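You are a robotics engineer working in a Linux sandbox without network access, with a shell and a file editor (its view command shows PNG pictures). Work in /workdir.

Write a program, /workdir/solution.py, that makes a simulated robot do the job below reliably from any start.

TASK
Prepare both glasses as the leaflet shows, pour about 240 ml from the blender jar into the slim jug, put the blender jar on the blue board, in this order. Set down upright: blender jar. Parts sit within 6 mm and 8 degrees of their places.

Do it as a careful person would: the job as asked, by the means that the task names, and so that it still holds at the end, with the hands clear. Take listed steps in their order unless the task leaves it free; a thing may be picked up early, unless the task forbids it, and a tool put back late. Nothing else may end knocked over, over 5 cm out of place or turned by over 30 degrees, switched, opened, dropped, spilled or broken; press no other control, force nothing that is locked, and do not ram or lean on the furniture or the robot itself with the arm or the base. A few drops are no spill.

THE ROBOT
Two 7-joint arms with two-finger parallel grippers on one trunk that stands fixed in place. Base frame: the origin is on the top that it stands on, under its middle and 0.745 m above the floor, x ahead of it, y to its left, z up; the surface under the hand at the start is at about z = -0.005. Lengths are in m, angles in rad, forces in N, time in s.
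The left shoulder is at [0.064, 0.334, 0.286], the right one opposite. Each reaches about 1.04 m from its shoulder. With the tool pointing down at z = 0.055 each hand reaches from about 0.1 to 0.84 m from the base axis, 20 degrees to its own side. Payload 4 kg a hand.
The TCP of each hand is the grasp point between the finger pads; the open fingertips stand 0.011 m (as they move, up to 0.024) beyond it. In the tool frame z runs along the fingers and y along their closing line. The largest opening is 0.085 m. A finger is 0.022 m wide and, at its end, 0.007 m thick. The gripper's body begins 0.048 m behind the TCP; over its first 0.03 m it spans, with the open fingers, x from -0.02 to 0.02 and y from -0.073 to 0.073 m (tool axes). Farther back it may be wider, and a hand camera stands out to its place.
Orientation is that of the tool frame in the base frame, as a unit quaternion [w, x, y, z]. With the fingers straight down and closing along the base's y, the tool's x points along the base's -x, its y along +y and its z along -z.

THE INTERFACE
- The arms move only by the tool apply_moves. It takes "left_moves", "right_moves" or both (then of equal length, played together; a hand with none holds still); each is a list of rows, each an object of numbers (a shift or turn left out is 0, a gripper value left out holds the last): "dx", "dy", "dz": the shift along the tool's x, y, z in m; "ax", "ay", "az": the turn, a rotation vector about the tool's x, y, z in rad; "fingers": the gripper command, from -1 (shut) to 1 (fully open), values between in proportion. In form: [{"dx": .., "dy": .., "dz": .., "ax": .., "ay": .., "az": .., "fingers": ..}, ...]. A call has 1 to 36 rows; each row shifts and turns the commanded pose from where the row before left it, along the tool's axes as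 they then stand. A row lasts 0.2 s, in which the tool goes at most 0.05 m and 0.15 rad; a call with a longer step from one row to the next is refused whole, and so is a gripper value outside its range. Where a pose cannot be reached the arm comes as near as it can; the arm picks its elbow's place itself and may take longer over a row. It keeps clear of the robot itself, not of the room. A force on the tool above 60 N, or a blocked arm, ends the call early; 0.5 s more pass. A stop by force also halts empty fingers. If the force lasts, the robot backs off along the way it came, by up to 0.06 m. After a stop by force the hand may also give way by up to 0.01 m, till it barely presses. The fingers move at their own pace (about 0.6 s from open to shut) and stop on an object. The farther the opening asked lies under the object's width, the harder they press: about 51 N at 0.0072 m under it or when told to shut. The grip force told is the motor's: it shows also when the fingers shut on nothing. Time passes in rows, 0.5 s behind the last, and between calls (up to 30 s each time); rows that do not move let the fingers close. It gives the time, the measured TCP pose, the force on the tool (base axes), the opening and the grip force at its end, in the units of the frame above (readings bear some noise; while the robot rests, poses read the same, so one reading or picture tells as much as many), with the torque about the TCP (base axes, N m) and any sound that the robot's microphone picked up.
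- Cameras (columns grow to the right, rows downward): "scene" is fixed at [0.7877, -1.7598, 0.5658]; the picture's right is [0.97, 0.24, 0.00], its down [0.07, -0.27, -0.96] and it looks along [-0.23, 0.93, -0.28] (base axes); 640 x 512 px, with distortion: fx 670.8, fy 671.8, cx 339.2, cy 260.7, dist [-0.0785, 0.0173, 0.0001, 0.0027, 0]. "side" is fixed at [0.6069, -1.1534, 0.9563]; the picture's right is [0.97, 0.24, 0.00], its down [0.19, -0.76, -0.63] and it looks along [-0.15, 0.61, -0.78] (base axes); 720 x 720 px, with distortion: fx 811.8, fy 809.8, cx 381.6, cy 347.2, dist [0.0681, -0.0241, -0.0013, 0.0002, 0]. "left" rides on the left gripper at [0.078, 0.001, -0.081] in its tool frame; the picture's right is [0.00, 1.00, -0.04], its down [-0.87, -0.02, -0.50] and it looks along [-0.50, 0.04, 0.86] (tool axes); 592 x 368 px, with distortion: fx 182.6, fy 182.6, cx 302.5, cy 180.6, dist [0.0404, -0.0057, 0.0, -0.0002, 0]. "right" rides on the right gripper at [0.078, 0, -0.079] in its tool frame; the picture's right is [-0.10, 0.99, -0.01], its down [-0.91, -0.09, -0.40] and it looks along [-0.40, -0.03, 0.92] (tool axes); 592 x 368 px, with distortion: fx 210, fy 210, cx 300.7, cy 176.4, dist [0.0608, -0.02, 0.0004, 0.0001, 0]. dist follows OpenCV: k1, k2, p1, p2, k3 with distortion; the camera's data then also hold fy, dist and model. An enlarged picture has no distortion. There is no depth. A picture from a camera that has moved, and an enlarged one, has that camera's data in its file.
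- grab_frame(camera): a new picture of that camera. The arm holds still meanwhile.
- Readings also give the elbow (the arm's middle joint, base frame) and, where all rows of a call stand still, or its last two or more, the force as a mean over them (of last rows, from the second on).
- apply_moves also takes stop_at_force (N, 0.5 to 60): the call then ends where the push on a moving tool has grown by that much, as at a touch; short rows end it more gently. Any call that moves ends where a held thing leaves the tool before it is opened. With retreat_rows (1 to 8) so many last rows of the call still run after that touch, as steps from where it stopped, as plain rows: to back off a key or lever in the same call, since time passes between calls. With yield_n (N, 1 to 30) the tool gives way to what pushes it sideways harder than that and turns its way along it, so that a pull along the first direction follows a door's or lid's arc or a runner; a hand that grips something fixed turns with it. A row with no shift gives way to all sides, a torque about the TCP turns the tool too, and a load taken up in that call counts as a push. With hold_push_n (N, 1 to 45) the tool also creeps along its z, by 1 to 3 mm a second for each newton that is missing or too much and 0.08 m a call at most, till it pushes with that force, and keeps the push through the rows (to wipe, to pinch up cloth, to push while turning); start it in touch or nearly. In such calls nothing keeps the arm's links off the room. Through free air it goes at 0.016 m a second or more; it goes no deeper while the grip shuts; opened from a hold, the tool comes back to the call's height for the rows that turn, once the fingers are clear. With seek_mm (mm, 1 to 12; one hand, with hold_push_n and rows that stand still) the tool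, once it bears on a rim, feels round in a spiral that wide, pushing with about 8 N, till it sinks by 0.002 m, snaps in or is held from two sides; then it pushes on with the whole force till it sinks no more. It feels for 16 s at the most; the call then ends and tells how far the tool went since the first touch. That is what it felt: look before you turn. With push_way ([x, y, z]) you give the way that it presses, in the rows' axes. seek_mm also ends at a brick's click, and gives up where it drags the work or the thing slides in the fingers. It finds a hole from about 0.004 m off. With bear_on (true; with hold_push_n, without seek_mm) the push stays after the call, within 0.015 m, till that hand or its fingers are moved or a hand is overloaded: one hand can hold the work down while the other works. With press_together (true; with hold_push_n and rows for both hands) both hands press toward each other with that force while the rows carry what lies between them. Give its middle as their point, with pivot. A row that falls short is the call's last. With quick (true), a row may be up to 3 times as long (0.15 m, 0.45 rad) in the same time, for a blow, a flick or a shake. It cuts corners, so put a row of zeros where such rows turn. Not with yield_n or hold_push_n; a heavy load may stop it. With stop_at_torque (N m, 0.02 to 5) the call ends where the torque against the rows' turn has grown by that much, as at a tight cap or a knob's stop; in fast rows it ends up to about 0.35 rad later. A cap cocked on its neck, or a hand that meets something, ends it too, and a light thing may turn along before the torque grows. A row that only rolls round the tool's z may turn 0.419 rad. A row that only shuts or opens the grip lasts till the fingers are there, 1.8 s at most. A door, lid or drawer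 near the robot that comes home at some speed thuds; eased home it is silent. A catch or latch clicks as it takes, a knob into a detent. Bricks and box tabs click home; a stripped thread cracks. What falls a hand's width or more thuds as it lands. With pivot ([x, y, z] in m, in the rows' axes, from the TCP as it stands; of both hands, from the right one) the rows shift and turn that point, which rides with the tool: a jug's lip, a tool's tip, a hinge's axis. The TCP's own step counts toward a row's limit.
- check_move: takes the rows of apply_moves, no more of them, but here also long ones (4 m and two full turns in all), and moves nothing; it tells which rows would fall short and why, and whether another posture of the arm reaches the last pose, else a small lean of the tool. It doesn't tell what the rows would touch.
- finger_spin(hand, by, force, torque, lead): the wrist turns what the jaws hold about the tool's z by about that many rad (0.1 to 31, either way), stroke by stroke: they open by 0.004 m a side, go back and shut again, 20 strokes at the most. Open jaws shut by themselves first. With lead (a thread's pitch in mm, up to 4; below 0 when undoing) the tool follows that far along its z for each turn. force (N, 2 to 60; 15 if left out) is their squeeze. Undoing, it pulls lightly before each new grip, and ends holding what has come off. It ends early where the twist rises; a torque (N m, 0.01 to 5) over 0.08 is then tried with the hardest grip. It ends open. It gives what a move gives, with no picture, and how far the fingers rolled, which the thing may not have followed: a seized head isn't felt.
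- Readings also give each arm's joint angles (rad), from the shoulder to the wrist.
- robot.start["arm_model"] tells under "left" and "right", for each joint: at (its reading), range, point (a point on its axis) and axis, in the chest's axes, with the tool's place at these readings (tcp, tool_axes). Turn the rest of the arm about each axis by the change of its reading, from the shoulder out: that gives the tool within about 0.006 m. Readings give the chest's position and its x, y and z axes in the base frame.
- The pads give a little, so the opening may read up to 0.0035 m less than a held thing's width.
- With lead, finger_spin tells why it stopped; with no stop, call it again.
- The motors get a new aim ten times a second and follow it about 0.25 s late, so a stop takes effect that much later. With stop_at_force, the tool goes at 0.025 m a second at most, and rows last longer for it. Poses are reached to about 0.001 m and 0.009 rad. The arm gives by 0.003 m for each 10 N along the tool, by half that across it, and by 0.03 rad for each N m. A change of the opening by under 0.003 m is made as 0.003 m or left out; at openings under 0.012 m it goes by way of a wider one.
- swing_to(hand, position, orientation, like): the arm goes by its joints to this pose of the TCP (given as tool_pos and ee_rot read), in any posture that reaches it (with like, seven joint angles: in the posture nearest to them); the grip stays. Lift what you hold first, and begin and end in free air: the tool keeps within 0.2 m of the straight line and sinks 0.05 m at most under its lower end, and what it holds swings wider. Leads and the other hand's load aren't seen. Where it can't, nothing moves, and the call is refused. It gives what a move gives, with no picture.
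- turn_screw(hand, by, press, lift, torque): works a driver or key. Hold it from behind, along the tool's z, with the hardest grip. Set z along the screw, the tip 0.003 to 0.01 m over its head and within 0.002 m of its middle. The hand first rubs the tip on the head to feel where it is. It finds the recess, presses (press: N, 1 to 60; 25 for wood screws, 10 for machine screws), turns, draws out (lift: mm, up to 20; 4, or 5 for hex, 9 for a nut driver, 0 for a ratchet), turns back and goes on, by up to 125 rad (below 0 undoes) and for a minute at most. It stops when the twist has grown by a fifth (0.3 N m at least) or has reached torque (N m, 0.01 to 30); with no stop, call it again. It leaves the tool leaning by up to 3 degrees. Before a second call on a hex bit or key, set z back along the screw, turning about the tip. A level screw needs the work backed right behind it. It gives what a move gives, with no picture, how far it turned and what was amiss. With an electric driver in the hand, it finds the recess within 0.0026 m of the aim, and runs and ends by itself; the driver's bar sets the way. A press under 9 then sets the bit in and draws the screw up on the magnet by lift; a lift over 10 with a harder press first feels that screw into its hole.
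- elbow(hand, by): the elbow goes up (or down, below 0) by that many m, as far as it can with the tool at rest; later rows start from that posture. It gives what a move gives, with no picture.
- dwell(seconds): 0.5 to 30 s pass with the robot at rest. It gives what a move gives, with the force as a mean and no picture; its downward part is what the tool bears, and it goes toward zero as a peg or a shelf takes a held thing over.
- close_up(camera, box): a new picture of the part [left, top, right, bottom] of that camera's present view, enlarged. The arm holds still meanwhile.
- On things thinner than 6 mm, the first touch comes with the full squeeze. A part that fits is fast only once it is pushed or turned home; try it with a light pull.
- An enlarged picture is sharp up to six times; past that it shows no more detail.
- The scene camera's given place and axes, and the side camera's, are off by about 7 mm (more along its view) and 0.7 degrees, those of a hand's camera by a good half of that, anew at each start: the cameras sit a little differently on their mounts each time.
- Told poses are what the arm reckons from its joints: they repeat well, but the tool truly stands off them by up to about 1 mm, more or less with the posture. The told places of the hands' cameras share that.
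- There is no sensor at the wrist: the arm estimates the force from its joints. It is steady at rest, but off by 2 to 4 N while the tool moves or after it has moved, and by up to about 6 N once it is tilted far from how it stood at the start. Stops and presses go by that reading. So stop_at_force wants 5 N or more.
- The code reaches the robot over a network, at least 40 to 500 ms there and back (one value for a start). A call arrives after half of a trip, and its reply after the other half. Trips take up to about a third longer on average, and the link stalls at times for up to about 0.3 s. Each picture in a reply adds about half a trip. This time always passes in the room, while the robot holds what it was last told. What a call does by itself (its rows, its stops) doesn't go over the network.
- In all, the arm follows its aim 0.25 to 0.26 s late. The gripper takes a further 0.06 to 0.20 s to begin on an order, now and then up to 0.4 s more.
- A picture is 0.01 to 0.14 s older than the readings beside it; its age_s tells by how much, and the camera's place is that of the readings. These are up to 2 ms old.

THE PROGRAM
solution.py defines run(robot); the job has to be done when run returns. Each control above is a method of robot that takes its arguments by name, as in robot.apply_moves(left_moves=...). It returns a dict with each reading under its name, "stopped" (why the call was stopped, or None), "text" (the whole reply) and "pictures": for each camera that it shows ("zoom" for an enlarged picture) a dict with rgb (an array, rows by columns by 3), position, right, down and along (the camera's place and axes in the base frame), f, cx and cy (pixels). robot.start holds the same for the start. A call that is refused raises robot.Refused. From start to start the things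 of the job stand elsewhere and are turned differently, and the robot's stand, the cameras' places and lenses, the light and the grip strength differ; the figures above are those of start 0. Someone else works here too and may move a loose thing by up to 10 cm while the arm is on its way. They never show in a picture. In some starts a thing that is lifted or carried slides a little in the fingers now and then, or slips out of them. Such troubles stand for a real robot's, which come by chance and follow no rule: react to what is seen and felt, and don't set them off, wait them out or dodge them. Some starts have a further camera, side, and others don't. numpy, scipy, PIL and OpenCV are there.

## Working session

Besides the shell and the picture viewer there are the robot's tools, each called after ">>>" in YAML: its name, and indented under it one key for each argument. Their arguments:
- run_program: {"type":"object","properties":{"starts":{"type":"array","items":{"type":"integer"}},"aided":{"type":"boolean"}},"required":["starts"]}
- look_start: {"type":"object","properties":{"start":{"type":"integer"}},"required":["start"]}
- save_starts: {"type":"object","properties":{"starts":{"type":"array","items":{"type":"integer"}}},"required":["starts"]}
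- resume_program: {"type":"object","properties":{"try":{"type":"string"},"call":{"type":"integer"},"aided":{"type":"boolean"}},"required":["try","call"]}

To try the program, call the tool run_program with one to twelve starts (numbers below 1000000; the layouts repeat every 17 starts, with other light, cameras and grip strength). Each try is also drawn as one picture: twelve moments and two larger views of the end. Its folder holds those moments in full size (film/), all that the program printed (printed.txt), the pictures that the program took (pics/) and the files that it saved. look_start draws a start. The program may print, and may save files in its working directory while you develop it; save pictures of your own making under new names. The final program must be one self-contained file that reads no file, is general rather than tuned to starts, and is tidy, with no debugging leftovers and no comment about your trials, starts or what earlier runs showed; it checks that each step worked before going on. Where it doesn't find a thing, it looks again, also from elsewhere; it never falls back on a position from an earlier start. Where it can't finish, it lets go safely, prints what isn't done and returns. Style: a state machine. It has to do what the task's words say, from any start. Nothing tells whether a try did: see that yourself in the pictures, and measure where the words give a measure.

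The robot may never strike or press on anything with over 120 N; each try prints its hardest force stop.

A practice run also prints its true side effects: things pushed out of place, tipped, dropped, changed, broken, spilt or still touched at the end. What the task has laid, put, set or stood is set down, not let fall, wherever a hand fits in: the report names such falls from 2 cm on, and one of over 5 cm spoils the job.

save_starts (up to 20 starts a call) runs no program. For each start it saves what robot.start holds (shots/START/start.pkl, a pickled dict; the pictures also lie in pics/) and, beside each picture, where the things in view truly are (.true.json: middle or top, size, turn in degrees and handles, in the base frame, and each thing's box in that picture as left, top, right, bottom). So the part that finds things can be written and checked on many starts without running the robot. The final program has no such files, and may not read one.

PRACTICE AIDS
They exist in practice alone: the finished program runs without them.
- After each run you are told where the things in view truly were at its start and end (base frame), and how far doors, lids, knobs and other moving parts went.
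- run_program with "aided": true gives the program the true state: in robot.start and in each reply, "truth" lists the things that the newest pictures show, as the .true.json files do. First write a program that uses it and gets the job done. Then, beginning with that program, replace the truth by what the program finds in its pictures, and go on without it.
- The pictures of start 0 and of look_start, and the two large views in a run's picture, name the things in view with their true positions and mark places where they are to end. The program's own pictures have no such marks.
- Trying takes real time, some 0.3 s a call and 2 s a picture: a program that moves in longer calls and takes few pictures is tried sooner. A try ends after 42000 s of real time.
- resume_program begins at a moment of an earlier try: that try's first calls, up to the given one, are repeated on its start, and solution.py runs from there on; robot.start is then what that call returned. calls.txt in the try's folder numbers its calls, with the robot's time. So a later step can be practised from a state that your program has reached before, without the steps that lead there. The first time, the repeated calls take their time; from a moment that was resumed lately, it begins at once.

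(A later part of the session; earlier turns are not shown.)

```bash
cd /workdir && sed -n 470,900p solution.py
```

```text
BOARD_HALF, BOARD_TOP = (0.35, 0.185), 0.007
SEATS, SEAT_TOP, SAUCER_FLOOR, GLASS_HEIGHT = (-0.062, 0.062), 0.012, 0.004, 0.079
JAR_RADIUS, JAR_HEIGHT, JUG_RADIUS, JUG_HEIGHT = 0.045, 0.113, 0.034, 0.136
ICE_RIDGES = [np.array(ridge) / 1000 for ridge in (
    (-3.6 + 14.2j, -2.1 + 10.6j, 1.9 + 8.7j, 6.6 + 8.7j), (2.8 + 1.9j, 7.5 + 0.9j, 11.9 - 1.7j, 14.7 - 4.9j),
    (1.9 - 1.3j, 0.6 - 6j, -0.4 - 9.8j, -0.6 - 13.2j), (-10.8 + 7.9j, -4.7 + 7.4j, -1.3 + 5.3j, 2.3j),
    (5.8 - 7j, 6.6 - 9.8j, 9.4 - 11.5j))]
ICE_SKIN = np.array([way / np.linalg.norm(way, 7) * (0.0179, 0.0165, 0.0148)
                     for way in product(np.linspace(-1, 1, 9), repeat=3) if max(map(abs, way)) == 1])


def oblong(x, y):
    return np.array([x + 1j * y, -x + 1j * y, -x - 1j * y, x - 1j * y, x + 1j * y])


def bar(inner, outer, half):
    """A handle's top bar from above: two sides and a round end."""
    return np.r_[inner - 1j * half, outer - half - 1j * half * ROUND[:37:4], inner + 1j * half]


def fixed(outlines):
    return lambda eye: outlines


def ice_cube(eye):
    """A rounded cube's outline as the eye sees it, and the ridges on its top that tell which way round it lies."""
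    shadow = (ICE_SKIN + (ICE_SKIN - eye) * ICE_SKIN[:, 2:] / (eye[2] - ICE_SKIN[:, 2:]))[:, :2]
    hull = cv2.convexHull(np.float32(shadow * 1000))[:, 0] @ [0.001, 0.001j]
    return {0.0: [np.r_[hull, hull[0]]], 0.014: ICE_RIDGES}


# count: how many there are; period: the turn after which it looks the same (0: round); rest: the height of its
# origin where it waits; sure: the score that proves it; posts: upright cylinders (x, y, top, radius, height) round it.
Kind = namedtuple("Kind", "name count period rest sure posts shape")
STAND = Kind("stand", 1, np.pi, 0.0, 0.65, tuple((x, 0, SEAT_TOP, 0.07, SEAT_TOP) for x in SEATS),
             fixed({0.0115: [oblong(0.122, 0.062)] + [0.041 * ROUND + x for x in SEATS]}))
STAND_EDGE = fixed({0.009: [oblong(0.125, 0.0625)]})
SAUCER = Kind("saucer", 2, 0, 0.0, 0.6, ((0, 0, 0.018, 0.05, 0.018),),
              fixed({0.016: [0.05 * ROUND, 0.0463 * ROUND], 0.004: [0.0393 * ROUND]}))
GLASS = Kind("glass", 2, 0, 0.0, 0.75, ((0, 0, GLASS_HEIGHT, 0.037, GLASS_HEIGHT),),
             fixed({0.078: [0.0358 * ROUND, 0.0346 * ROUND], 0.003: [0.035 * ROUND]}))
DISH = Kind("ice dish", 1, np.pi, 0.0, 0.9, tuple((x, 0, 0.012, 0.042, 0.012) for x in (-0.029, 0.029)),
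            fixed({0.011: [0.0695 * ROUND.real + 0.0425j * ROUND.imag]}))
ICE = Kind("ice cube", 2, 2 * np.pi, 0.019, 0.61, ((0, 0, 0.015, 0.02, 0.03),), ice_cube)
LIME = Kind("lime wheel", 2, np.pi, 0.0355, 0.8, tuple((x, 0, 0.022, 0.008, 0.044) for x in (-0.014, 0, 0.014)),
            fixed({0.0: [oblong(0.022, 0.0032)]}))
CUP = Kind("lime cup", 1, 0, 0.0, None, ((0, 0, 0.04, 0.036, 0.04),), None)
RIND = [0.022 * ROUND, 0.0208 * ROUND]
# A lime wheel that has fallen on its face, with its cut toward -y.
FALLEN = Kind("fallen lime wheel", 0, 2 * np.pi, 0.003, 0.8, ((0, 0, 0.003, 0.022, 0.006),),
              fixed({0.003: [*RIND, oblong(0.002, 0.01) - 0.006j]}))
JAR_HANDLE, JUG_HANDLE = {0.104: [bar(0.046, 0.08, 0.0063)]}, {0.118: [bar(0.036, 0.071, 0.006)]}
JUG_MOUTH = {0.135: [0.0335 * ROUND], 0.123: [0.031 * ROUND], 0.108: [0.0315 * ROUND]}
JAR = Kind("blender jar", 1, 2 * np.pi, 0.0, 0.75,
           ((0, 0, JAR_HEIGHT, JAR_RADIUS, 0.05), (0, 0, 0.063, 0.039, 0.063), (0.066, 0, 0.11, 0.015, 0.075)),
           fixed({JAR_HEIGHT: [JAR_RADIUS * ROUND], **JAR_HANDLE}))
JUG = Kind("slim jug", 1, 2 * np.pi, 0.0, 0.55, ((0, 0, JUG_HEIGHT, 0.036, JUG_HEIGHT), (0.058, 0, 0.125, 0.015, 0.09)),
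           fixed({**JUG_MOUTH, **JUG_HANDLE}))
HANDLES = {JAR: fixed(JAR_HANDLE), JUG: fixed(JUG_HANDLE)}


def on_stand(kind, side):
    """Where the leaflet puts this part, in the stand's frame (y away from the reader)."""
    foot = np.array([SEATS[side], 0, SEAT_TOP + SAUCER_FLOOR])
    if kind is LIME:
        angle = rad((150, 30)[side])
        return Pose(foot + 0.0342 * toward(angle) + (GLASS_HEIGHT - 0.0045) * UP, yawed(angle))
    return Pose(foot + {SAUCER: -SAUCER_FLOOR, GLASS: 0.0, ICE: 0.019}[kind] * UP, np.eye(3))


def skin(kind):
    """Points (x, y, z, 0) round the tops and feet of the thing's posts."""
    return np.array([(x + radius * spot.real, y + radius * spot.imag, z, 0)
                     for x, y, top, radius, height in kind.posts for z in (top, top - height) for spot in ROUND[:-1:4]])


def look_alike_turns(kind):
    return np.arange(0, 2 * np.pi - 0.01, kind.period or rad(15))


def telling_turns(kind, step):
    return np.arange(0, max(kind.period - 0.01, 0.01), step)


# ---------------------------------------------------------------- finding them

def surest(matches):
    return max(matches, key=lambda match: match.score)


def blue_board(views):
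    """Roughly where the board lies: the oblong that covers the most blue. Its y points away from the first view."""
    frame, step = Pose(np.array([0.4, 0.0, BOARD_TOP]), np.eye(3)), 0.008
    plane = grid(frame, 1.4, step)
    blue = np.zeros(plane.shape[:2], np.float32)
    for view in views:
        rgb, clear = view.sample(plane)
        tint = np.log((rgb[..., 2] + 15) / (rgb[..., 0] + 15))
        blue = np.maximum(blue, clear * np.clip((tint - np.median(tint[clear > 0.5]) - 0.2) / 0.2, 0, 1))
    fits = []
    for angle in rad(np.arange(0, 180, 2)):
        local = grid(STILL, 0.42, step) @ yawed(angle)
        cover = cv2.filter2D(blue, -1, np.float32((np.abs(local[..., :2]) < BOARD_HALF).all(2)))
        fits.append(Match(Pose(plane.reshape(-1, 3)[cover.argmax()], yawed(angle)), cover.max() * step ** 2))
    board, area = surest(fits)
    if area < np.prod(BOARD_HALF):
        raise Trouble("the blue board is not in sight")
    return board if board.R[:, 1] @ (board.p - views[0].pose.p) > 0 else Pose(board.p, board.R @ yawed(np.pi))


def sweep(score, values):
    """The middle of the peak that the score has over these values, and the peak's height."""
    scores = np.array([score(value) for value in values])
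    near = np.abs(np.arange(len(values)) - scores.argmax()) < 4
    return np.average(values, weights=near * np.maximum(scores - 0.8 * scores.max(), 1e-12)), scores.max()


def green_spots(views, frame, count):
    """Where in the frame's xy plane the views agree that there is something lime green."""
    plane = grid(frame, 0.45, 0.002)
    samples = (view.showing(lime_green).sample(plane) for view in views)
    green = cv2.GaussianBlur(sum(rgb[..., 0] * clear for rgb, clear in samples), (0, 0), 5)
    found = []
    for _ in range(count):
        found.append(Match(Pose(plane.reshape(-1, 3)[green.argmax()], frame.R), green.max()))
        green[apart(plane, found[-1].pose.p) < 0.04] = 0
    return found


def fit(kind, view, guess, reach):
    """The best match for the thing near the guess, however it is turned, in a close picture."""
    tone = {LIME: lime_green, ICE: negative}.get(kind)
    views, count = [view.showing(tone) if tone else view], 1 if kind is LIME else 3
    rough = scan(kind.shape, views, guess, reach, 0.001, telling_turns(kind, rad(5)), count, gap=0.004)
    if kind in HANDLES:
        rough = scan(HANDLES[kind], views, rough[0].pose, 0, 0.001, telling_turns(kind, rad(1.25)))
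    turns = rad(np.arange(-6, 7)) if kind.period else [0.0]
    return surest(scan(kind.shape, views, spun(match.pose, quarter * np.pi / 2), 0.003, 0.0005, turns)[0]
                  for match, quarter in product(rough, range(4 if kind is ICE else 1)))


def track(shape, view, guess, reach):
    """The best match for the shape near the guess, turned but a little."""
    rough = scan(shape, [view], guess, reach, 0.001, rad(np.arange(-14, 15, 2)))[0].pose
    return scan(shape, [view], rough, 0.003, 0.0005, rad(np.arange(-6, 6.1, 0.5)))[0]


def lying_plane(views, guess):
    """The place, height and slope of a fallen lime wheel near the guess; it may lean on something."""
    for count, rise, slope, reach, step in ((5, 0.003, 0.3, 0.03, 0.0015), (1, 0.002, 0.15, 0.003, 0.001),
                                            (1, 0.001, 0.06, 0.002, 0.0005)):
        planes = [Pose(guess.p + k * rise * UP, turn([x, y, 0]) @ guess.R)
                  for k in range(-count, count + 1) for x, y in product((-slope, 0, slope), repeat=2)]
        guess = surest(scan(fixed({0.003: RIND}), views, plane, reach, step)[0] for plane in planes).pose
    return guess


class Eye:
    """The camera on the right hand."""

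    def __init__(self, robot, arm):
        self.robot, self.arm = robot, arm
        self.lens = View(robot.start["pictures"]["right"])
        self.place = chain(inverse(arm.pose), self.lens.told)
        self.mount = STILL

    def stance(self, point, swivel, tilt):
        """The tool pose that has the camera at this point."""
        R = yawed(self.arm.home_heading(point) + rad(swivel)) @ FINGERS_DOWN @ pitched(rad(tilt))
        return Pose(point - R @ self.place.p, R)

    def picture(self, points=None, mask_fingers=True):
        """A new picture: all that the camera sees, or enlarged round these points."""
        if points is None:
            picture = self.robot.grab_frame(camera="right")["pictures"]["right"]
        else:
            self.lens.pose = chain(self.arm.pose, self.place)
            pixels, size = self.lens.project(points), np.array(self.lens.rgb.shape[1::-1])
            first = np.clip(pixels.min(0), 0, size - 40)
            box = [int(v) for v in (*first, *np.clip(pixels.max(0), first + 40, size))]
            picture = self.robot.close_up(camera="right", box=box)["pictures"]["zoom"]
        balls = hand_balls(self.arm.width) + (0, 0, 0, 0.004)
        return View(picture, self.mount, placed_at(inverse(self.place), balls[(balls[:, 2] > -0.085) & mask_fingers]))

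    def picture_of(self, kind, pose, margin=0.02):
        points = placed_at(pose, skin(kind))[:, :3]
        return self.picture(np.vstack([points + margin * way for way in toward(rad(np.arange(0, 360, 45)))]))


# ---------------------------------------------------------------- the juice

WANTED_ML, CLOSE_ENOUGH_ML = 240, 20
Bore = namedtuple("Bore", "floor top radius flare")
BORES = {JAR: Bore(0.022, JAR_HEIGHT, 0.0416, 0.083), JUG: Bore(0.004, 0.112, 0.029, 0.0)}
# side: the jar's bearing from the jug; skew: how far its handle is turned from there. While it is still upright,
# these two are greater by orbit and twist, and it keeps `back` from the jug's middle and `rise` higher up.
Pour = namedtuple("Pour", "jug side skew orbit twist back rise", defaults=(0.0, 0.0, 0.075, 0.0))


def bore_radius(bore, z):
    return bore.radius - bore.flare * (bore.top - z)


def millilitres(bore, level, tilt=0.0):
    """What the vessel holds when the juice stands at this level on the wall toward which it is tilted."""
    z = np.linspace(bore.floor, bore.top, 400)
    radius = bore_radius(bore, z)
    chord = np.clip(((level - z) / max(np.tan(tilt), 1e-3) - bore_radius(bore, level)) / radius, -1, 1)
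    return 1e6 * (bore.top - bore.floor) * np.mean(radius ** 2 * (np.arccos(-chord) + chord * np.sqrt(1 - chord ** 2)))


def brim_tilt(ml):
    """The tilt at which this much juice just reaches the jar's lip."""
    tilts = rad(np.arange(88, 0, -1))
    return np.interp(ml, [millilitres(BORES[JAR], JAR_HEIGHT, tilt) for tilt in tilts], tilts)


def juice_level(bore, sights):
    """The height at which the juice's edge fits all (view, vessel's pose) pairs, and how well it fits."""
    def score(z):
        edge = fixed({0.0: [bore_radius(bore, z) * np.exp(1j * np.linspace(-1, 1, 25))]})
        planes = [(view, Pose(pose.p + z * UP, yawed(bearing(pose.p - view.pose.p)))) for view, pose in sights]
        return np.mean([scan(edge, [view], plane, 0, 0.0006)[0].score for view, plane in planes])

    return sweep(score, np.arange(bore.floor, bore.top - 0.008, 0.0008))


def jar_in_hand(view, guess, level):
    """Where the held jar is, which may have sagged from the upright guess.

    Its rim, the juice's level edge and the handle's corner tell. The search is over the rim's x, y, z and the sag.
    """
    mouth, bore = shifted(guess, JAR_HEIGHT * UP), BORES[JAR]
    eye, ring = (view.pose.p - mouth.p) @ mouth.R, ROUND[::2]
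    corner = 0.072 + 0.006 * np.exp(1j * np.linspace(-0.7, 0.7, 5))
    tries = np.array([[-0.002, 0.0, -0.008, rad(6)]])
    for step, spans, counts in ((0.0008, (0.01, 0.003, 0.012, rad(10)), (31, 10, 25, 11)),
                                (0.0006, (0.0008, 0.0003, 0.0008, rad(1.5)), (5, 3, 5, 5)),
                                (0.0005, (0.0004, 0.0002, 0.0004, rad(0.7)), (5, 3, 5, 5))):
        offsets = spans * np.array(list(product(*(np.linspace(-1, 1, count) for count in counts))))
        tries = (tries[:, None] + offsets).reshape(-1, 4)
        x, y, z, sag = tries.T[:, :, None]
        shore = level - bore_radius(bore, level) * np.tan(sag) * ring.real
        field, scores = edges([view], mouth, 0.09, step), 0
        sharp = (cv2.GaussianBlur(field, (0, 0), 0.8) - cv2.GaussianBlur(field, (0, 0), 2.0)) @ [1, 1j]
        for weight, spot, height in ((0.5, 0.0446 * ring, 0.0), (0.15, corner, -0.01),
                                     (0.35, bore_radius(bore, shore) * ring, shore - JAR_HEIGHT)):
            tipped = x + 1j * z + (spot.real + 1j * height) * np.exp(1j * sag)
            seen = (tipped.real + 1j * (spot.imag + y) - complex(*eye[:2])) * eye[2] / (eye[2] - tipped.imag)
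            cell = (seen + complex(*eye[:2])) / step + len(field) // 2 * (1 + 1j)
            found, along = map_coordinates(sharp, [cell.imag, cell.real], order=1), np.gradient(cell, axis=1)
            scores = scores - weight * np.mean((found * np.conj(along) / along).real, 1)
        tries = tries[np.argsort(-scores)[:60]]
    best = tries.mean(0)
    R = guess.R @ pitched(-best[3])
    return Match(Pose(mouth.p + mouth.R @ best[:3] - JAR_HEIGHT * R[:, 2], R), scores.max())


def jug_shows(view, jug, jar):
    """Whether the jug's mouth shows at its place, as far as that is in the picture and not behind the held jar."""
    eye, mouth = view.pose.p, jar.p + JAR_HEIGHT * jar.R[:, 2]
    rim = jug.p + JUG_HEIGHT * UP + JUG_RADIUS * toward(np.angle(ROUND))
    free = apart(eye + (rim - eye) * (mouth - eye)[2] / (rim - eye)[:, 2:], mouth) > JAR_RADIUS + 0.002
    share = np.mean(view.sample(rim[None])[1] * free)
    return scan(fixed(JUG_MOUTH), [view], jug, 0.004, 0.001)[0].score > 0.45 * (share - 0.1)


def pouring(pour, tilt):
    """The jar's pose at this tilt: its lip comes over the jug's middle, with its wall just clear of the jug's rim."""
    early, high = np.interp(tilt, rad([0, 16]), [1, 0]), np.interp(tilt, rad([8, 26]), [1, 0])
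    back = np.interp(tilt, rad([0, 16, 20, 28, 45, 70]), [pour.back, 0.017, 0.01, 0.0, 0.003, 0.006])
    side, wall = pour.side + early * pour.orbit, tilt + BORES[JAR].flare
    above = max(0.012 if tilt > rad(20) else 0.062, (JUG_RADIUS - 0.003 + 0.007 / np.cos(wall) - back) / np.tan(wall))
    R = yawed(side) @ pitched(-tilt)
    lip = pour.jug.p + (JUG_HEIGHT + above + high * pour.rise) * UP + back * toward(side)
    return Pose(lip - R @ (-JAR_RADIUS, 0, JAR_HEIGHT), R @ yawed(pour.skew + early * pour.twist))


def pour_tilts(have_ml, pour_ml):
    """One tilt for each row. A thin stream clings to the jar and a thick one is wider than the jug,
    so the stream starts briskly, keeps an even flow and is cut off briskly."""
    first, last = brim_tilt(have_ml), brim_tilt(have_ml - pour_ml) + rad(5.5)
    steady = [brim_tilt(ml) + rad(8.5) for ml in np.arange(have_ml, have_ml - pour_ml, -11)]
    return np.r_[first + rad([-6, 1.5]), [tilt for tilt in steady if tilt < last], last - rad([0, 0, 8, 16, 20])]


# ---------------------------------------------------------------- grips and ways

def pinch(spot, width, lean, roll=0, swivel=0):
    """The tool's pose on a thing with the fingertips at this spot; the angles are in degrees."""
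    R = yawed(rad(swivel)) @ pitched(rad(lean)) @ yawed(rad(roll)) @ FINGERS_DOWN
    return backed(Pose(np.array(spot, float), R), fingertip(width))


# On the jar's handle, with the fingertips' corners against the jar's wall, which keeps it from sagging.
POURING_HOLD = pinch((0.0485, 0, 0.0715), 0.013, 30)
TURNING_HOLDS = [backed(pinch((0.071, 0, 0.099), 0.013, lean, roll), -0.02)
                 for roll, leans in ((0, range(0, 61, 10)), (180, range(-30, 31, 10))) for lean in leans]
# On a glass, with the camera looking down into it.
ROCKING_HOLD = pinch((0, 0, 0.051), 0.072, 20)
# With one finger under the end of a fallen lime wheel that juts over the board's edge, and once that is pinched.
OVERHANG = 0.012
SCOOPING_HOLD, SCOOPED_HOLD = pinch((0, 0.0053, 0.001), 0.025, 50, 90, 90), pinch((0, 0, 0.013), 0.006, 0)
ICE_RELEASE = Pose(np.array([0.003, -0.0005, 0.035]), pitched(rad(4)))

# The openings to come with, to ask for, to expect and to leave with; lead: the length of the straight way in and out.
Grip = namedtuple("Grip", "open ask width release lead holds")
GRIPS = {
    SAUCER: Grip(0.014, 0.0, 0.004, 0.013, 0.035, [pinch((0.0412, 0, 0.0075), 0.004, 37, roll) for roll in (-90, 90)]),
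    GLASS: Grip(WIDEST, 0.064, 0.072, WIDEST, 0.04, [pinch((0, 0, 0.045), 0.072, lean) for lean in (-15, 0, 15)]),
    ICE: Grip(0.044, 0.026, 0.033, 0.038, 0.06, [pinch((-0.0015, 0, -0.005), 0.033, -4, roll) for roll in (0, 180)]),
    LIME: Grip(0.025, 0.003, 0.006, 0.02, 0.042,
               [backed(pinch((0, 0, 0), 0.006, lean), 0.0085) for lean in range(-30, 31, 5)]),
    # Only along its cut does a lime wheel bear a squeeze on its edges.
    FALLEN: Grip(0.054, 0.039, 0.044, 0.05, 0.042,
                 [pinch((-0.0075 * np.sign(lean), 0, 0.011 * np.sin(rad(abs(lean))) - 0.0025), 0.044, lean, roll)
                  for lean in (-20, 0, 20) for roll in (0, 180)]),
    JAR: Grip(0.028, 0.0, 0.013, 0.026, 0.04, TURNING_HOLDS)}
Plan = namedtuple("Plan", "strain choice")


def shortlist(plans, count):
    return sorted(plans, key=lambda plan: plan.strain)[:count]


def easiest(plans):
    return shortlist(plans, 1)[0]


class Space:
    """Rates poses and ways by how near they come to things and to the joints' ends. A strain of 1 is too near."""

    def __init__(self, arm, board, things):
        self.arm, self.board = arm, board
        self.posts = np.vstack([np.zeros((0, 5))] + [placed_at(pose, kind.posts) for kind, pose in things])

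    def crowding(self, balls, spare=None):
        """The strain from the posts, except those round the point `spare`, and from the leaflet behind the board."""
        posts = self.posts if spare is None else self.posts[apart(self.posts[:, :3], spare) > self.posts[:, 3]]
        out = np.stack([apart(balls[:, None, :3], posts[:, :3]) - posts[:, 3], balls[:, None, 2] - posts[:, 2]])
        _, y, z, radius = placed_at(inverse(self.board), balls).T
        leaflet = np.maximum(BOARD_HALF[1] + 0.005 + 0.4 * z - y, z - 0.27)
        gaps = np.column_stack([np.linalg.norm(np.maximum(out, 0), axis=0) + np.minimum(out.max(0), 0), leaflet])
        return np.exp(-(gaps - radius[:, None]).min(0) / 0.006).sum()

    def strain(self, poses, balls, spare=None):
        reach = np.exp(-self.arm.ease(poses) / 0.15)
        return reach + self.crowding(np.vstack([placed_at(pose, balls) for pose in poses]), spare)

    def grasp(self, kind, pose, hold):
        grip, tool = GRIPS[kind], chain(pose, hold)
        return self.strain([tool, backed(tool, grip.lead), shifted(tool, 0.03 * UP)], hand_balls(grip.open), pose.p)

    def route(self, kind, hold, start, goal, lifted=True):
        """The tool poses that carry the thing level and low from above start to above goal, or else slide it there."""
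        grip = GRIPS[kind]
        balls = np.vstack([hand_balls(grip.width), placed_at(inverse(hold), skin(kind))])
        line, spin = goal.p - start.p, bearing((goal.R @ start.R.T)[:, 0])
        arcs = product(np.arange(0, 0.13, 0.025), (0.2, 1.0), (0.0, -0.1, 0.1)) if lifted else [(0.0, 0.0, 0.0)]
        plans = []
        for angle, (rise, slope, bow) in product((spin, spin - np.copysign(2 * np.pi, spin)), arcs):
            t = np.linspace(0, 1, int(max(abs(angle) / 0.25, (np.linalg.norm(line) + 2 * abs(bow)) / 0.025, 10)) + 2)
            points = start.p + np.outer(t, line) + np.outer(np.sin(np.pi * t), bow * toward(bearing(line) + np.pi / 2))
            points[:, 2] = np.minimum(start.p[2] + slope * t, goal.p[2] + slope * (1 - t))
            points[:, 2] = np.minimum(points[:, 2], max(start.p[2], goal.p[2]) + rise) + lifted * grip.lead
            poses = [chain(Pose(point, yawed(part * angle) @ start.R), hold) for part, point in zip(t, points)]
            plans.append(Plan(self.strain(poses, balls) + rise + 1.5 * abs(bow) + 0.02 * abs(angle), poses))
        return easiest(plans)

    def transfer(self, kind, source, goal):
        """The hold, and the look-alike poses of source and goal, that make the part easiest to move."""
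        plans = []
        for hold in GRIPS[kind].holds:
            ends = [shortlist((Plan(self.grasp(kind, spun(end, angle), hold), spun(end, angle))
                               for angle in look_alike_turns(kind)), 2) for end in (source, goal)]
            lean = 1 + hold.R[2, 2]
            plans += [Plan(a.strain + b.strain + lean, (hold, a.choice, b.choice)) for a, b in product(*ends)]
        return easiest(Plan(strain + self.route(kind, *move).strain, move) for strain, move in shortlist(plans, 6))

    def holding_jar(self, jars, spare=None):
        """The strain of holding the jar in these poses."""
        return (self.crowding(np.vstack([placed_at(jar, skin(JAR)) for jar in jars]), spare)
                + self.strain([chain(jar, POURING_HOLD) for jar in jars], hand_balls(GRIPS[JAR].width)))

    def pour(self, jug):
        """The easiest way to pour into the jug."""
        def best(pours, tilts):
            return min(pours, key=lambda pour: (
                self.holding_jar([pouring(pour, tilt) for tilt in rad(tilts)], jug.p) + 3 * (pour.rise - pour.back)
                + 0.2 * abs(pour.skew) + 0.15 * (abs(pour.orbit) + abs(pour.twist))))

        flowing, coming = (20, 30, 45, 60, 78), (0, 4, 8, 12, 16, 20)
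        rough = best((Pour(jug, *rad(angles)) for angles in product(range(0, 360, 8), (-30, 0, 30))), flowing)
        fine = best((Pour(jug, rough.side + rad(side), rough.skew + rad(skew))
                     for side, skew in product(range(-6, 7, 2), range(-10, 11, 5))), flowing)
        ways = product(rad([-20, -10, 0, 10, 20]), rad(np.arange(-60, 61, 15)), (0.075, 0.045), (0.0, 0.025, 0.05))
        return best((Pour(jug, fine.side, fine.skew, *way) for way in ways if abs(fine.skew + way[1]) < 1.5), coming)

    def free_places(self, near):
        """Poses, turned every way, on the nearest free spots well inside the board."""
        spots = [spot for spot in grid(self.board, BOARD_HALF[0], 0.025).reshape(-1, 3)
                 if inside(self.board, spot, 0.06) and min(apart(self.posts[:, :3], spot) - self.posts[:, 3]) > 0.055]
        if not spots:
            raise Trouble("there is no free place on the board")
        return [Pose(spot, yawed(angle)) for spot in sorted(spots, key=lambda spot: apart(spot, near))[:25]
                for angle in rad(np.arange(0, 360, 20))]

    def edge_places(self):
        """Poses in which the closed end of a fallen lime wheel juts over the board's front edge."""
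        return [chain(self.board, Pose(np.array([x, 0.022 - OVERHANG - BOARD_HALF[1], FALLEN.rest]), yawed(np.pi)))
                for x in np.arange(-0.3, 0.31, 0.02)]

    def best_place(self, kind, start, hold, places, next_hold=None, lifted=True):
        """The place where this hold can best leave the thing and the next can take it."""
        def strain(pose):
            leaving = self.grasp(kind, pose, hold) + self.crowding(placed_at(pose, skin(kind)))
            return leaving + apart(pose.p, start.p) + (2 * self.grasp(kind, pose, next_hold) if next_hold else 0)

        return easiest(Plan(plan.strain + self.route(kind, hold, start, plan.choice, lifted).strain, plan.choice)
                       for plan in shortlist((Plan(strain(pose), pose) for pose in places), 12))

    def turning(self, kind, start, places, next_hold, lifted):
        """A hold, and a place to bring the thing to with it, so that the next hold can be reached."""
        holds = shortlist((Plan(self.grasp(kind, start, hold), hold) for hold in GRIPS[kind].holds), 3)
        ends = [self.best_place(kind, start, hold, places, next_hold, lifted) for _, hold in holds]
        return easiest(Plan(a.strain + b.strain, (a.choice, b.choice)) for a, b in zip(holds, ends)).choice


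def inside(board, point, margin):
    return np.all(np.abs((point - board.p) @ board.R)[:2] < np.array(BOARD_HALF) - margin)
```

```bash
cd /workdir && sed -n 900,1200p solution.py
```

```text
# ---------------------------------------------------------------- the bench

# The camera's places over the board (x, y, height), each with the hand's swivel and tilt in degrees.
VIEWPOINTS = [((0.0, 0.0, 0.4), -17, 17), ((-0.17, 0.0, 0.34), -110, 25), ((0.12, -0.1, 0.32), -105, 0),
              ((0.03, -0.14, 0.33), -60, 42), ((0.2, 0.02, 0.33), -30, 40), ((0.12, 0.04, 0.34), 65, 15),
              ((-0.1, -0.08, 0.32), 90, 45), ((-0.03, -0.03, 0.31), 25, -5)]
CRUISE, LOOK_HEIGHT = 0.19, 0.29


class Bench:
    """Keeps track of where the things are, and looks for them."""

    def __init__(self, arm, eye, board):
        self.arm, self.eye, self.board = arm, eye, board
        self.stand = None
        self.loose = {}
        self.placed = set()
        self.surveys = 0

    def things(self, without=()):
        loose = [(kind, pose) for kind, poses in self.loose.items() for pose in poses[:self.missing(kind)]]
        return loose + [(kind, self.place_of(kind, side)) for kind, side in self.placed.difference(without)]

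    def place_of(self, kind, side):
        return chain(self.stand, on_stand(kind, side))

    def missing(self, kind):
        return kind.count - sum((kind, side) in self.placed for side in (0, 1))

    def space(self, without=()):
        """The room to move in, with these placed parts left out."""
        return Space(self.arm, self.board, self.things(without))

    def cruising(self, pose):
        return shifted(pose, max(self.board.p[2] + CRUISE - pose.p[2], 0) * UP)

    def go(self, pose, width=None):
        """Bring the hand to this pose, over the tops of the things."""
        arm, start, goal = self.arm, self.cruising(self.arm.aim), self.cruising(pose)
        middle = self.eye.stance(self.board.p + (LOOK_HEIGHT + 0.01) * UP, 0, 0)
        straight = arm.ease(arm.way(start, goal)) > min(arm.ease([start, goal]), 0.1) - 0.15
        arm.move(start, *([] if straight else [middle]), goal, pose, width=width, rest=3)
        arm.settle()

    def look_from(self, point, target):
        """Bring the camera to the point, so that it has the target in sight and clear of the fingers."""
        space, plans = self.space(), []
        for swivel, tilt in product(range(-90, 91, 30), range(4, 45, 8)):
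            pose = self.eye.stance(point, swivel, tilt)
            right, down, _ = unit(target - point) @ chain(pose, self.eye.place).R
            askance = 0.1 * right ** 2 + 0.6 * (down + 0.06) ** 2
            plans.append(Plan(space.strain([pose], hand_balls(WIDEST)) + 0.0005 * abs(swivel) + askance, pose))
        self.go(easiest(plans).choice, WIDEST)
        self.arm.raise_elbow()

    def picture_from_above(self, kind, guess, aside, for_ice=False):
        """A close picture of the thing. Ice is lost on glaring steel, so for ice the camera steps out of the glare."""
        above = at_height(guess.p + aside, self.board.p[2] + LOOK_HEIGHT)
        for attempt, step in enumerate((0.0, *0.055 * toward(rad([180, 0, 90, 270]) + self.surveys)), 1):
            self.look_from(above + step, guess.p)
            view = self.eye.picture_of(kind, guess, 0.03 if kind is FALLEN else 0.022)
            if not for_ice or view.glare(guess.p + 0.027 * toward(np.angle(ROUND))) < 0.08 * attempt:
                break
        return view

    def look_at(self, kind, guess, aside=0.0, for_ice=False):
        """A close picture from above the guess, and the thing's pose in it (None if it isn't there)."""
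        if kind is FALLEN:
            views = [self.picture_from_above(kind, guess, 0.07 * way) for way in toward(rad([-90, 0, 90]))]
            guess = lying_plane(views, levelled(guess))
        # An upright lime wheel shows its outline only edge-on.
        view = self.picture_from_above(kind, guess, 0.0 if kind is LIME else aside, for_ice or kind is ICE)
        pose, score = fit(kind, view, guess, 0.02)
        if kind is STAND and score > kind.sure:
            pose = self.measure_stand(view, pose)
        return view, pose if score > kind.sure else None

    def measure_stand(self, view, guess):
        return self.note_stand(track(STAND_EDGE, view.showing(warmth), guess, 0.025).pose)

    def note_stand(self, pose):
        self.stand = pose if pose.R[:, 0] @ self.board.R[:, 0] > 0 else spun(pose, np.pi)
        self.loose[STAND] = [self.stand]
        return self.stand

    def raise_board(self, by):
        self.board, self.stand = shifted(self.board, by * UP), shifted(self.stand, by * UP)
        self.loose = {kind: [shifted(pose, by * UP) for pose in poses] for kind, poses in self.loose.items()}

    def survey(self):
        """Picture the board from all round, each time from other places, and note the likely places of all things."""
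        views, aside = [], 0.025 * min(self.surveys, 1) * toward(2.4 * self.surveys)
        for place, swivel, tilt in VIEWPOINTS:
            self.go(self.eye.stance(self.board.p + self.board.R @ place + aside, swivel, tilt), WIDEST)
            views.append(self.eye.picture())
        self.surveys += 1
        if self.eye.mount is STILL:
            self.eye.mount = camera_mount(views, self.board)
            for view in views:
                view.pose = chain(view.told, self.eye.mount)
        outline = fixed({0.0: [oblong(*BOARD_HALF)]})
        self.board = scan(outline, views, self.board, 0.1, 0.003, rad(np.arange(-6, 6.1, 0.5)))[0].pose
        cup, self.loose = self.loose.get(CUP, []), {}
        self.note_stand(scan(STAND.shape, views, self.board, 0.4, 0.002, telling_turns(STAND, rad(4)))[0].pose)
        if self.surveys == 1:
            rise, _ = sweep(lambda z: scan(STAND.shape, views, shifted(self.stand, z * UP), 0.008, 0.001)[0].score,
                            np.arange(-0.021, 0.022, 0.003))
            self.raise_board(rise)
        self.loose[FALLEN] = self.likely_places(FALLEN, views, False)[:1] + self.likely_places(FALLEN, views, True)[:3]
        for kind in (JAR, SAUCER, DISH, GLASS, JUG, LIME, ICE):
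            places = self.likely_places(kind, views, by_colour=kind is LIME)
            self.loose[kind] = places[:self.missing(kind) + 2 * (self.surveys > 1)]
        # The cup stands between the two lime wheels, as long as both sit on its rim.
        self.loose[CUP] = [Pose((a.p + b.p) / 2 - LIME.rest * UP, a.R) for a, b in combinations(self.loose[LIME][:2], 2)
                           if self.missing(LIME) == 2 and apart(a.p, b.p) < 0.08] or cup

    def likely_places(self, kind, views, by_colour):
        frame = shifted(self.board, kind.rest * UP)
        if by_colour:
            matches = green_spots(views, frame, 16)
        else:
            matches = scan(kind.shape, views, frame, 0.42, 0.002, telling_turns(kind, rad(15)), 16)
        matches.sort(key=lambda match: -match.score * (1 if inside(self.board, match.pose.p, -0.03) else 0.2))
        taken = [pose.p for other, pose in self.things() if other not in (STAND, DISH)]
        places = [pose for pose, _ in matches if all(apart(pose.p, point) > 0.03 for point in taken)]
        if kind is ICE:
            in_dish = placed_at(self.loose[DISH][0], DISH.posts)
            return [Pose(at_height(point, frame.p[2]), frame.R) for point in in_dish] + places
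        return places

    def mistaken(self, kind, point):
        """Whether what seems a loose thing at this point is a placed part, or the greenish sheen inside the jar."""
        return (any(apart(point, self.place_of(*part).p) < 0.025 for part in self.placed)
                or kind is LIME and any(apart(point, jar.p) < JAR_RADIUS + 0.015 for jar in self.loose[JAR][:1]))

    def confirm(self, kind, aside):
        """The exact pose of a loose thing of this kind at one of its likely places, the nearer first; or None."""
        places, count = self.loose[kind], self.missing(kind)
        places[:count] = sorted(places[:count], key=lambda pose: apart(pose.p, self.arm.shoulder))
        while places:
            _, pose = self.look_at(kind, places[0], aside)
            if pose and apart(pose.p, places[0].p) > 0.012:
                _, pose = self.look_at(kind, pose, aside)
            if pose and not self.mistaken(kind, pose.p):
                places[0] = pose
                return pose
            del places[0]
        return None

    def locate(self, *kinds):
        """The same for the first of these kinds that is found; if none is, again from elsewhere after a new survey."""
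        for aside in (0.0, 0.04, 0.05):
            if aside:
                self.survey()
            for kind in kinds:
                pose = self.confirm(kind, aside * toward(2.4 * self.surveys))
                if pose:
                    return pose
        raise Trouble(f"no {kinds[0].name} is found")

    def juice(self, kind):
        """How high the juice stands in the jar or jug, from slanting looks into it; None if its edge stays faint."""
        pose, sights = self.locate(kind), []
        for angle in rad([-40, -170, -75, -140]):
            self.look_from(pose.p + self.board.R @ toward(angle) * 0.075 + 0.31 * UP, pose.p + 0.1 * UP)
            view = self.eye.picture_of(kind, pose, 0.008)
            sights.append((view, fit(kind, view, pose, 0.006).pose))
            if len(sights) > 1:
                level, score = juice_level(BORES[kind], sights)
                if score > 1.3 - 0.15 * len(sights):
                    return level
        return None


# ---------------------------------------------------------------- the job

Load = namedtuple("Load", "kind hold source")
MOST_TROUBLES, MOST_POURS = 10, 4
# The misfit that is let pass for a part that has just been placed, after one correction, after two and so on.
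LEEWAYS = (0.55, 0.62, 0.68, 0.74, 0.8, 0.88, np.inf)


def misfit(kind, pose, goal):
    """How much of the allowed 6 mm and 8 degrees the part uses up."""
    askew = abs(wrap(bearing((goal.R.T @ pose.R)[:, 0]), kind.period)) if kind.period else 0.0
    return max(apart(pose.p, goal.p) / 0.006, askew / rad(8))


class Job:
    """The state machine. A state is a method that returns the next state; a Trouble leads to `recover`."""

    def __init__(self, robot):
        self.robot = robot
        self.arm = Arm(robot)
        self.eye = Eye(robot, self.arm)
        self.bench = self.goal = self.load = self.pour_plan = self.jar_level = None
        # Lime wheels and ice come a second time, as a check: the lightest touch shifts them.
        self.steps = [(kind, side) for kind in (SAUCER, GLASS, ICE, LIME, LIME, ICE) for side in (0, 1)]
        self.tries = Counter()
        self.misplaced = set()
        self.height_known = self.parked = False
        self.first_ml = self.poured_ml = self.jug_ml = 0.0

    def run(self):
        state, remedies = self.make_room, [self.report, self.give_up] + [self.recover] * MOST_TROUBLES
        while state:
            try:
                state = state()
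            except Exception as trouble:
                print(f"{state.__name__}: {trouble}")
                state = remedies.pop()

    # ------------------------------------------------------------ states: getting ready

    def make_room(self):
        """Take the left hand out of the right arm's way."""
        self.arm.draw_in_left()
        return self.survey

    def survey(self):
        """Find the board and all that is on it."""
        views = [View(self.robot.grab_frame(camera="scene")["pictures"]["scene"]), self.eye.picture()]
        self.bench = Bench(self.arm, self.eye, blue_board(views))
        self.arm.swing(self.overhead())
        self.bench.survey()
        return self.touch

    def touch(self):
        """Check the height that the pictures give by feeling for the stand."""
        stand = self.bench.locate(STAND)
        seat = self.bench.place_of(SAUCER, 1).p
        tool = Pose(seat + fingertip(0) * UP, yawed(self.arm.home_heading(seat)) @ FINGERS_DOWN)
        self.bench.go(backed(tool, 0.015), 0.0)
        self.arm.feel(backed(tool, -0.008), 5, 0.0015)
        error = self.arm.pose.p[2] - tool.p[2]
        self.arm.move(backed(tool, 0.02))
        if abs(error) > 0.005 or misfit(STAND, self.bench.locate(STAND), stand) > 1:
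            raise Trouble("the stand is not felt where it is seen")
        self.bench.raise_board(0.7 * error)
        self.height_known = True
        return self.inspect

    # ------------------------------------------------------------ states: the glasses

    def inspect(self):
        """Look at the place of the part whose turn it is, and choose what to do about it."""
        if not self.steps:
            return self.gauge
        bench, step = self.bench, self.steps[0]
        kind, side = step
        if step not in bench.placed:
            self.look_at_seat(kind, side)
            return self.fetch
        pose = self.see_part(kind, side)
        off_bearer, off_stand = misfit(kind, pose, self.goal), misfit(kind, pose, bench.place_of(*step))
        if max(off_bearer, off_stand - 0.07) > LEEWAYS[self.tries[step]]:
            self.tries[step] += 1
            if kind is ICE or kind is LIME and off_bearer < misfit(GLASS, self.goal, bench.place_of(*step)):
                return self.rock
            return self.take_part(pose)
        self.misplaced = self.misplaced | {step} if max(off_bearer, off_stand) > 1 else self.misplaced - {step}
        del self.steps[0]
        return self.inspect

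    def fetch(self):
        """Find the next part and pick it up."""
        kind, _ = self.steps[0]
        self.bench.locate(*((LIME, FALLEN) if kind is LIME else (kind,)))
        return self.take_part(self.bench.loose[kind].pop(0)) if self.bench.loose[kind] else self.shift_fallen

    def place(self):
        """Carry the part to its place and leave it there."""
        self.carry(self.goal)
        if self.load.kind is LIME:
            self.slot_in(self.goal)
        else:
            self.lower(self.goal)
        self.bench.placed.add(self.steps[0])
        self.release()
        return self.inspect

    def shift_fallen(self):
        """Take a fallen lime wheel by its edges, and lay it so that it juts over the board's edge."""
        lime, space = self.bench.loose[FALLEN].pop(0), self.bench.space()
        # It turns freely about the line of its cut once it is pinched, so its slope across that line is left out.
        lime = Pose(lime.p, lime.R @ pitched(np.arctan2(lime.R[2, 0], lime.R[2, 2])))
        hold, place = space.turning(FALLEN, lime, space.edge_places(), SCOOPING_HOLD, lifted=True)
        self.grasp(FALLEN, hold, lime)
        self.carry(place)
        self.set_down(place)
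        return self.scoop

    def scoop(self):
        """Raise the jutting end on one finger, pinch it, and stand the lime wheel on its cut for the usual grip."""
        arm, lime = self.arm, levelled(self.bench.locate(FALLEN))
        lime, self.bench.loose[FALLEN] = Pose(at_height(lime.p, self.bench.board.p[2] + FALLEN.rest), lime.R), []
        tool, inward = chain(lime, SCOOPING_HOLD), -lime.R[:, 1]
        self.bench.go(shifted(tool, 0.01 * UP - 0.012 * inward), GRIPS[LIME].open)
        if arm.feel(shifted(tool, -0.012 * inward), 8, 0.002) > 0.003:
```

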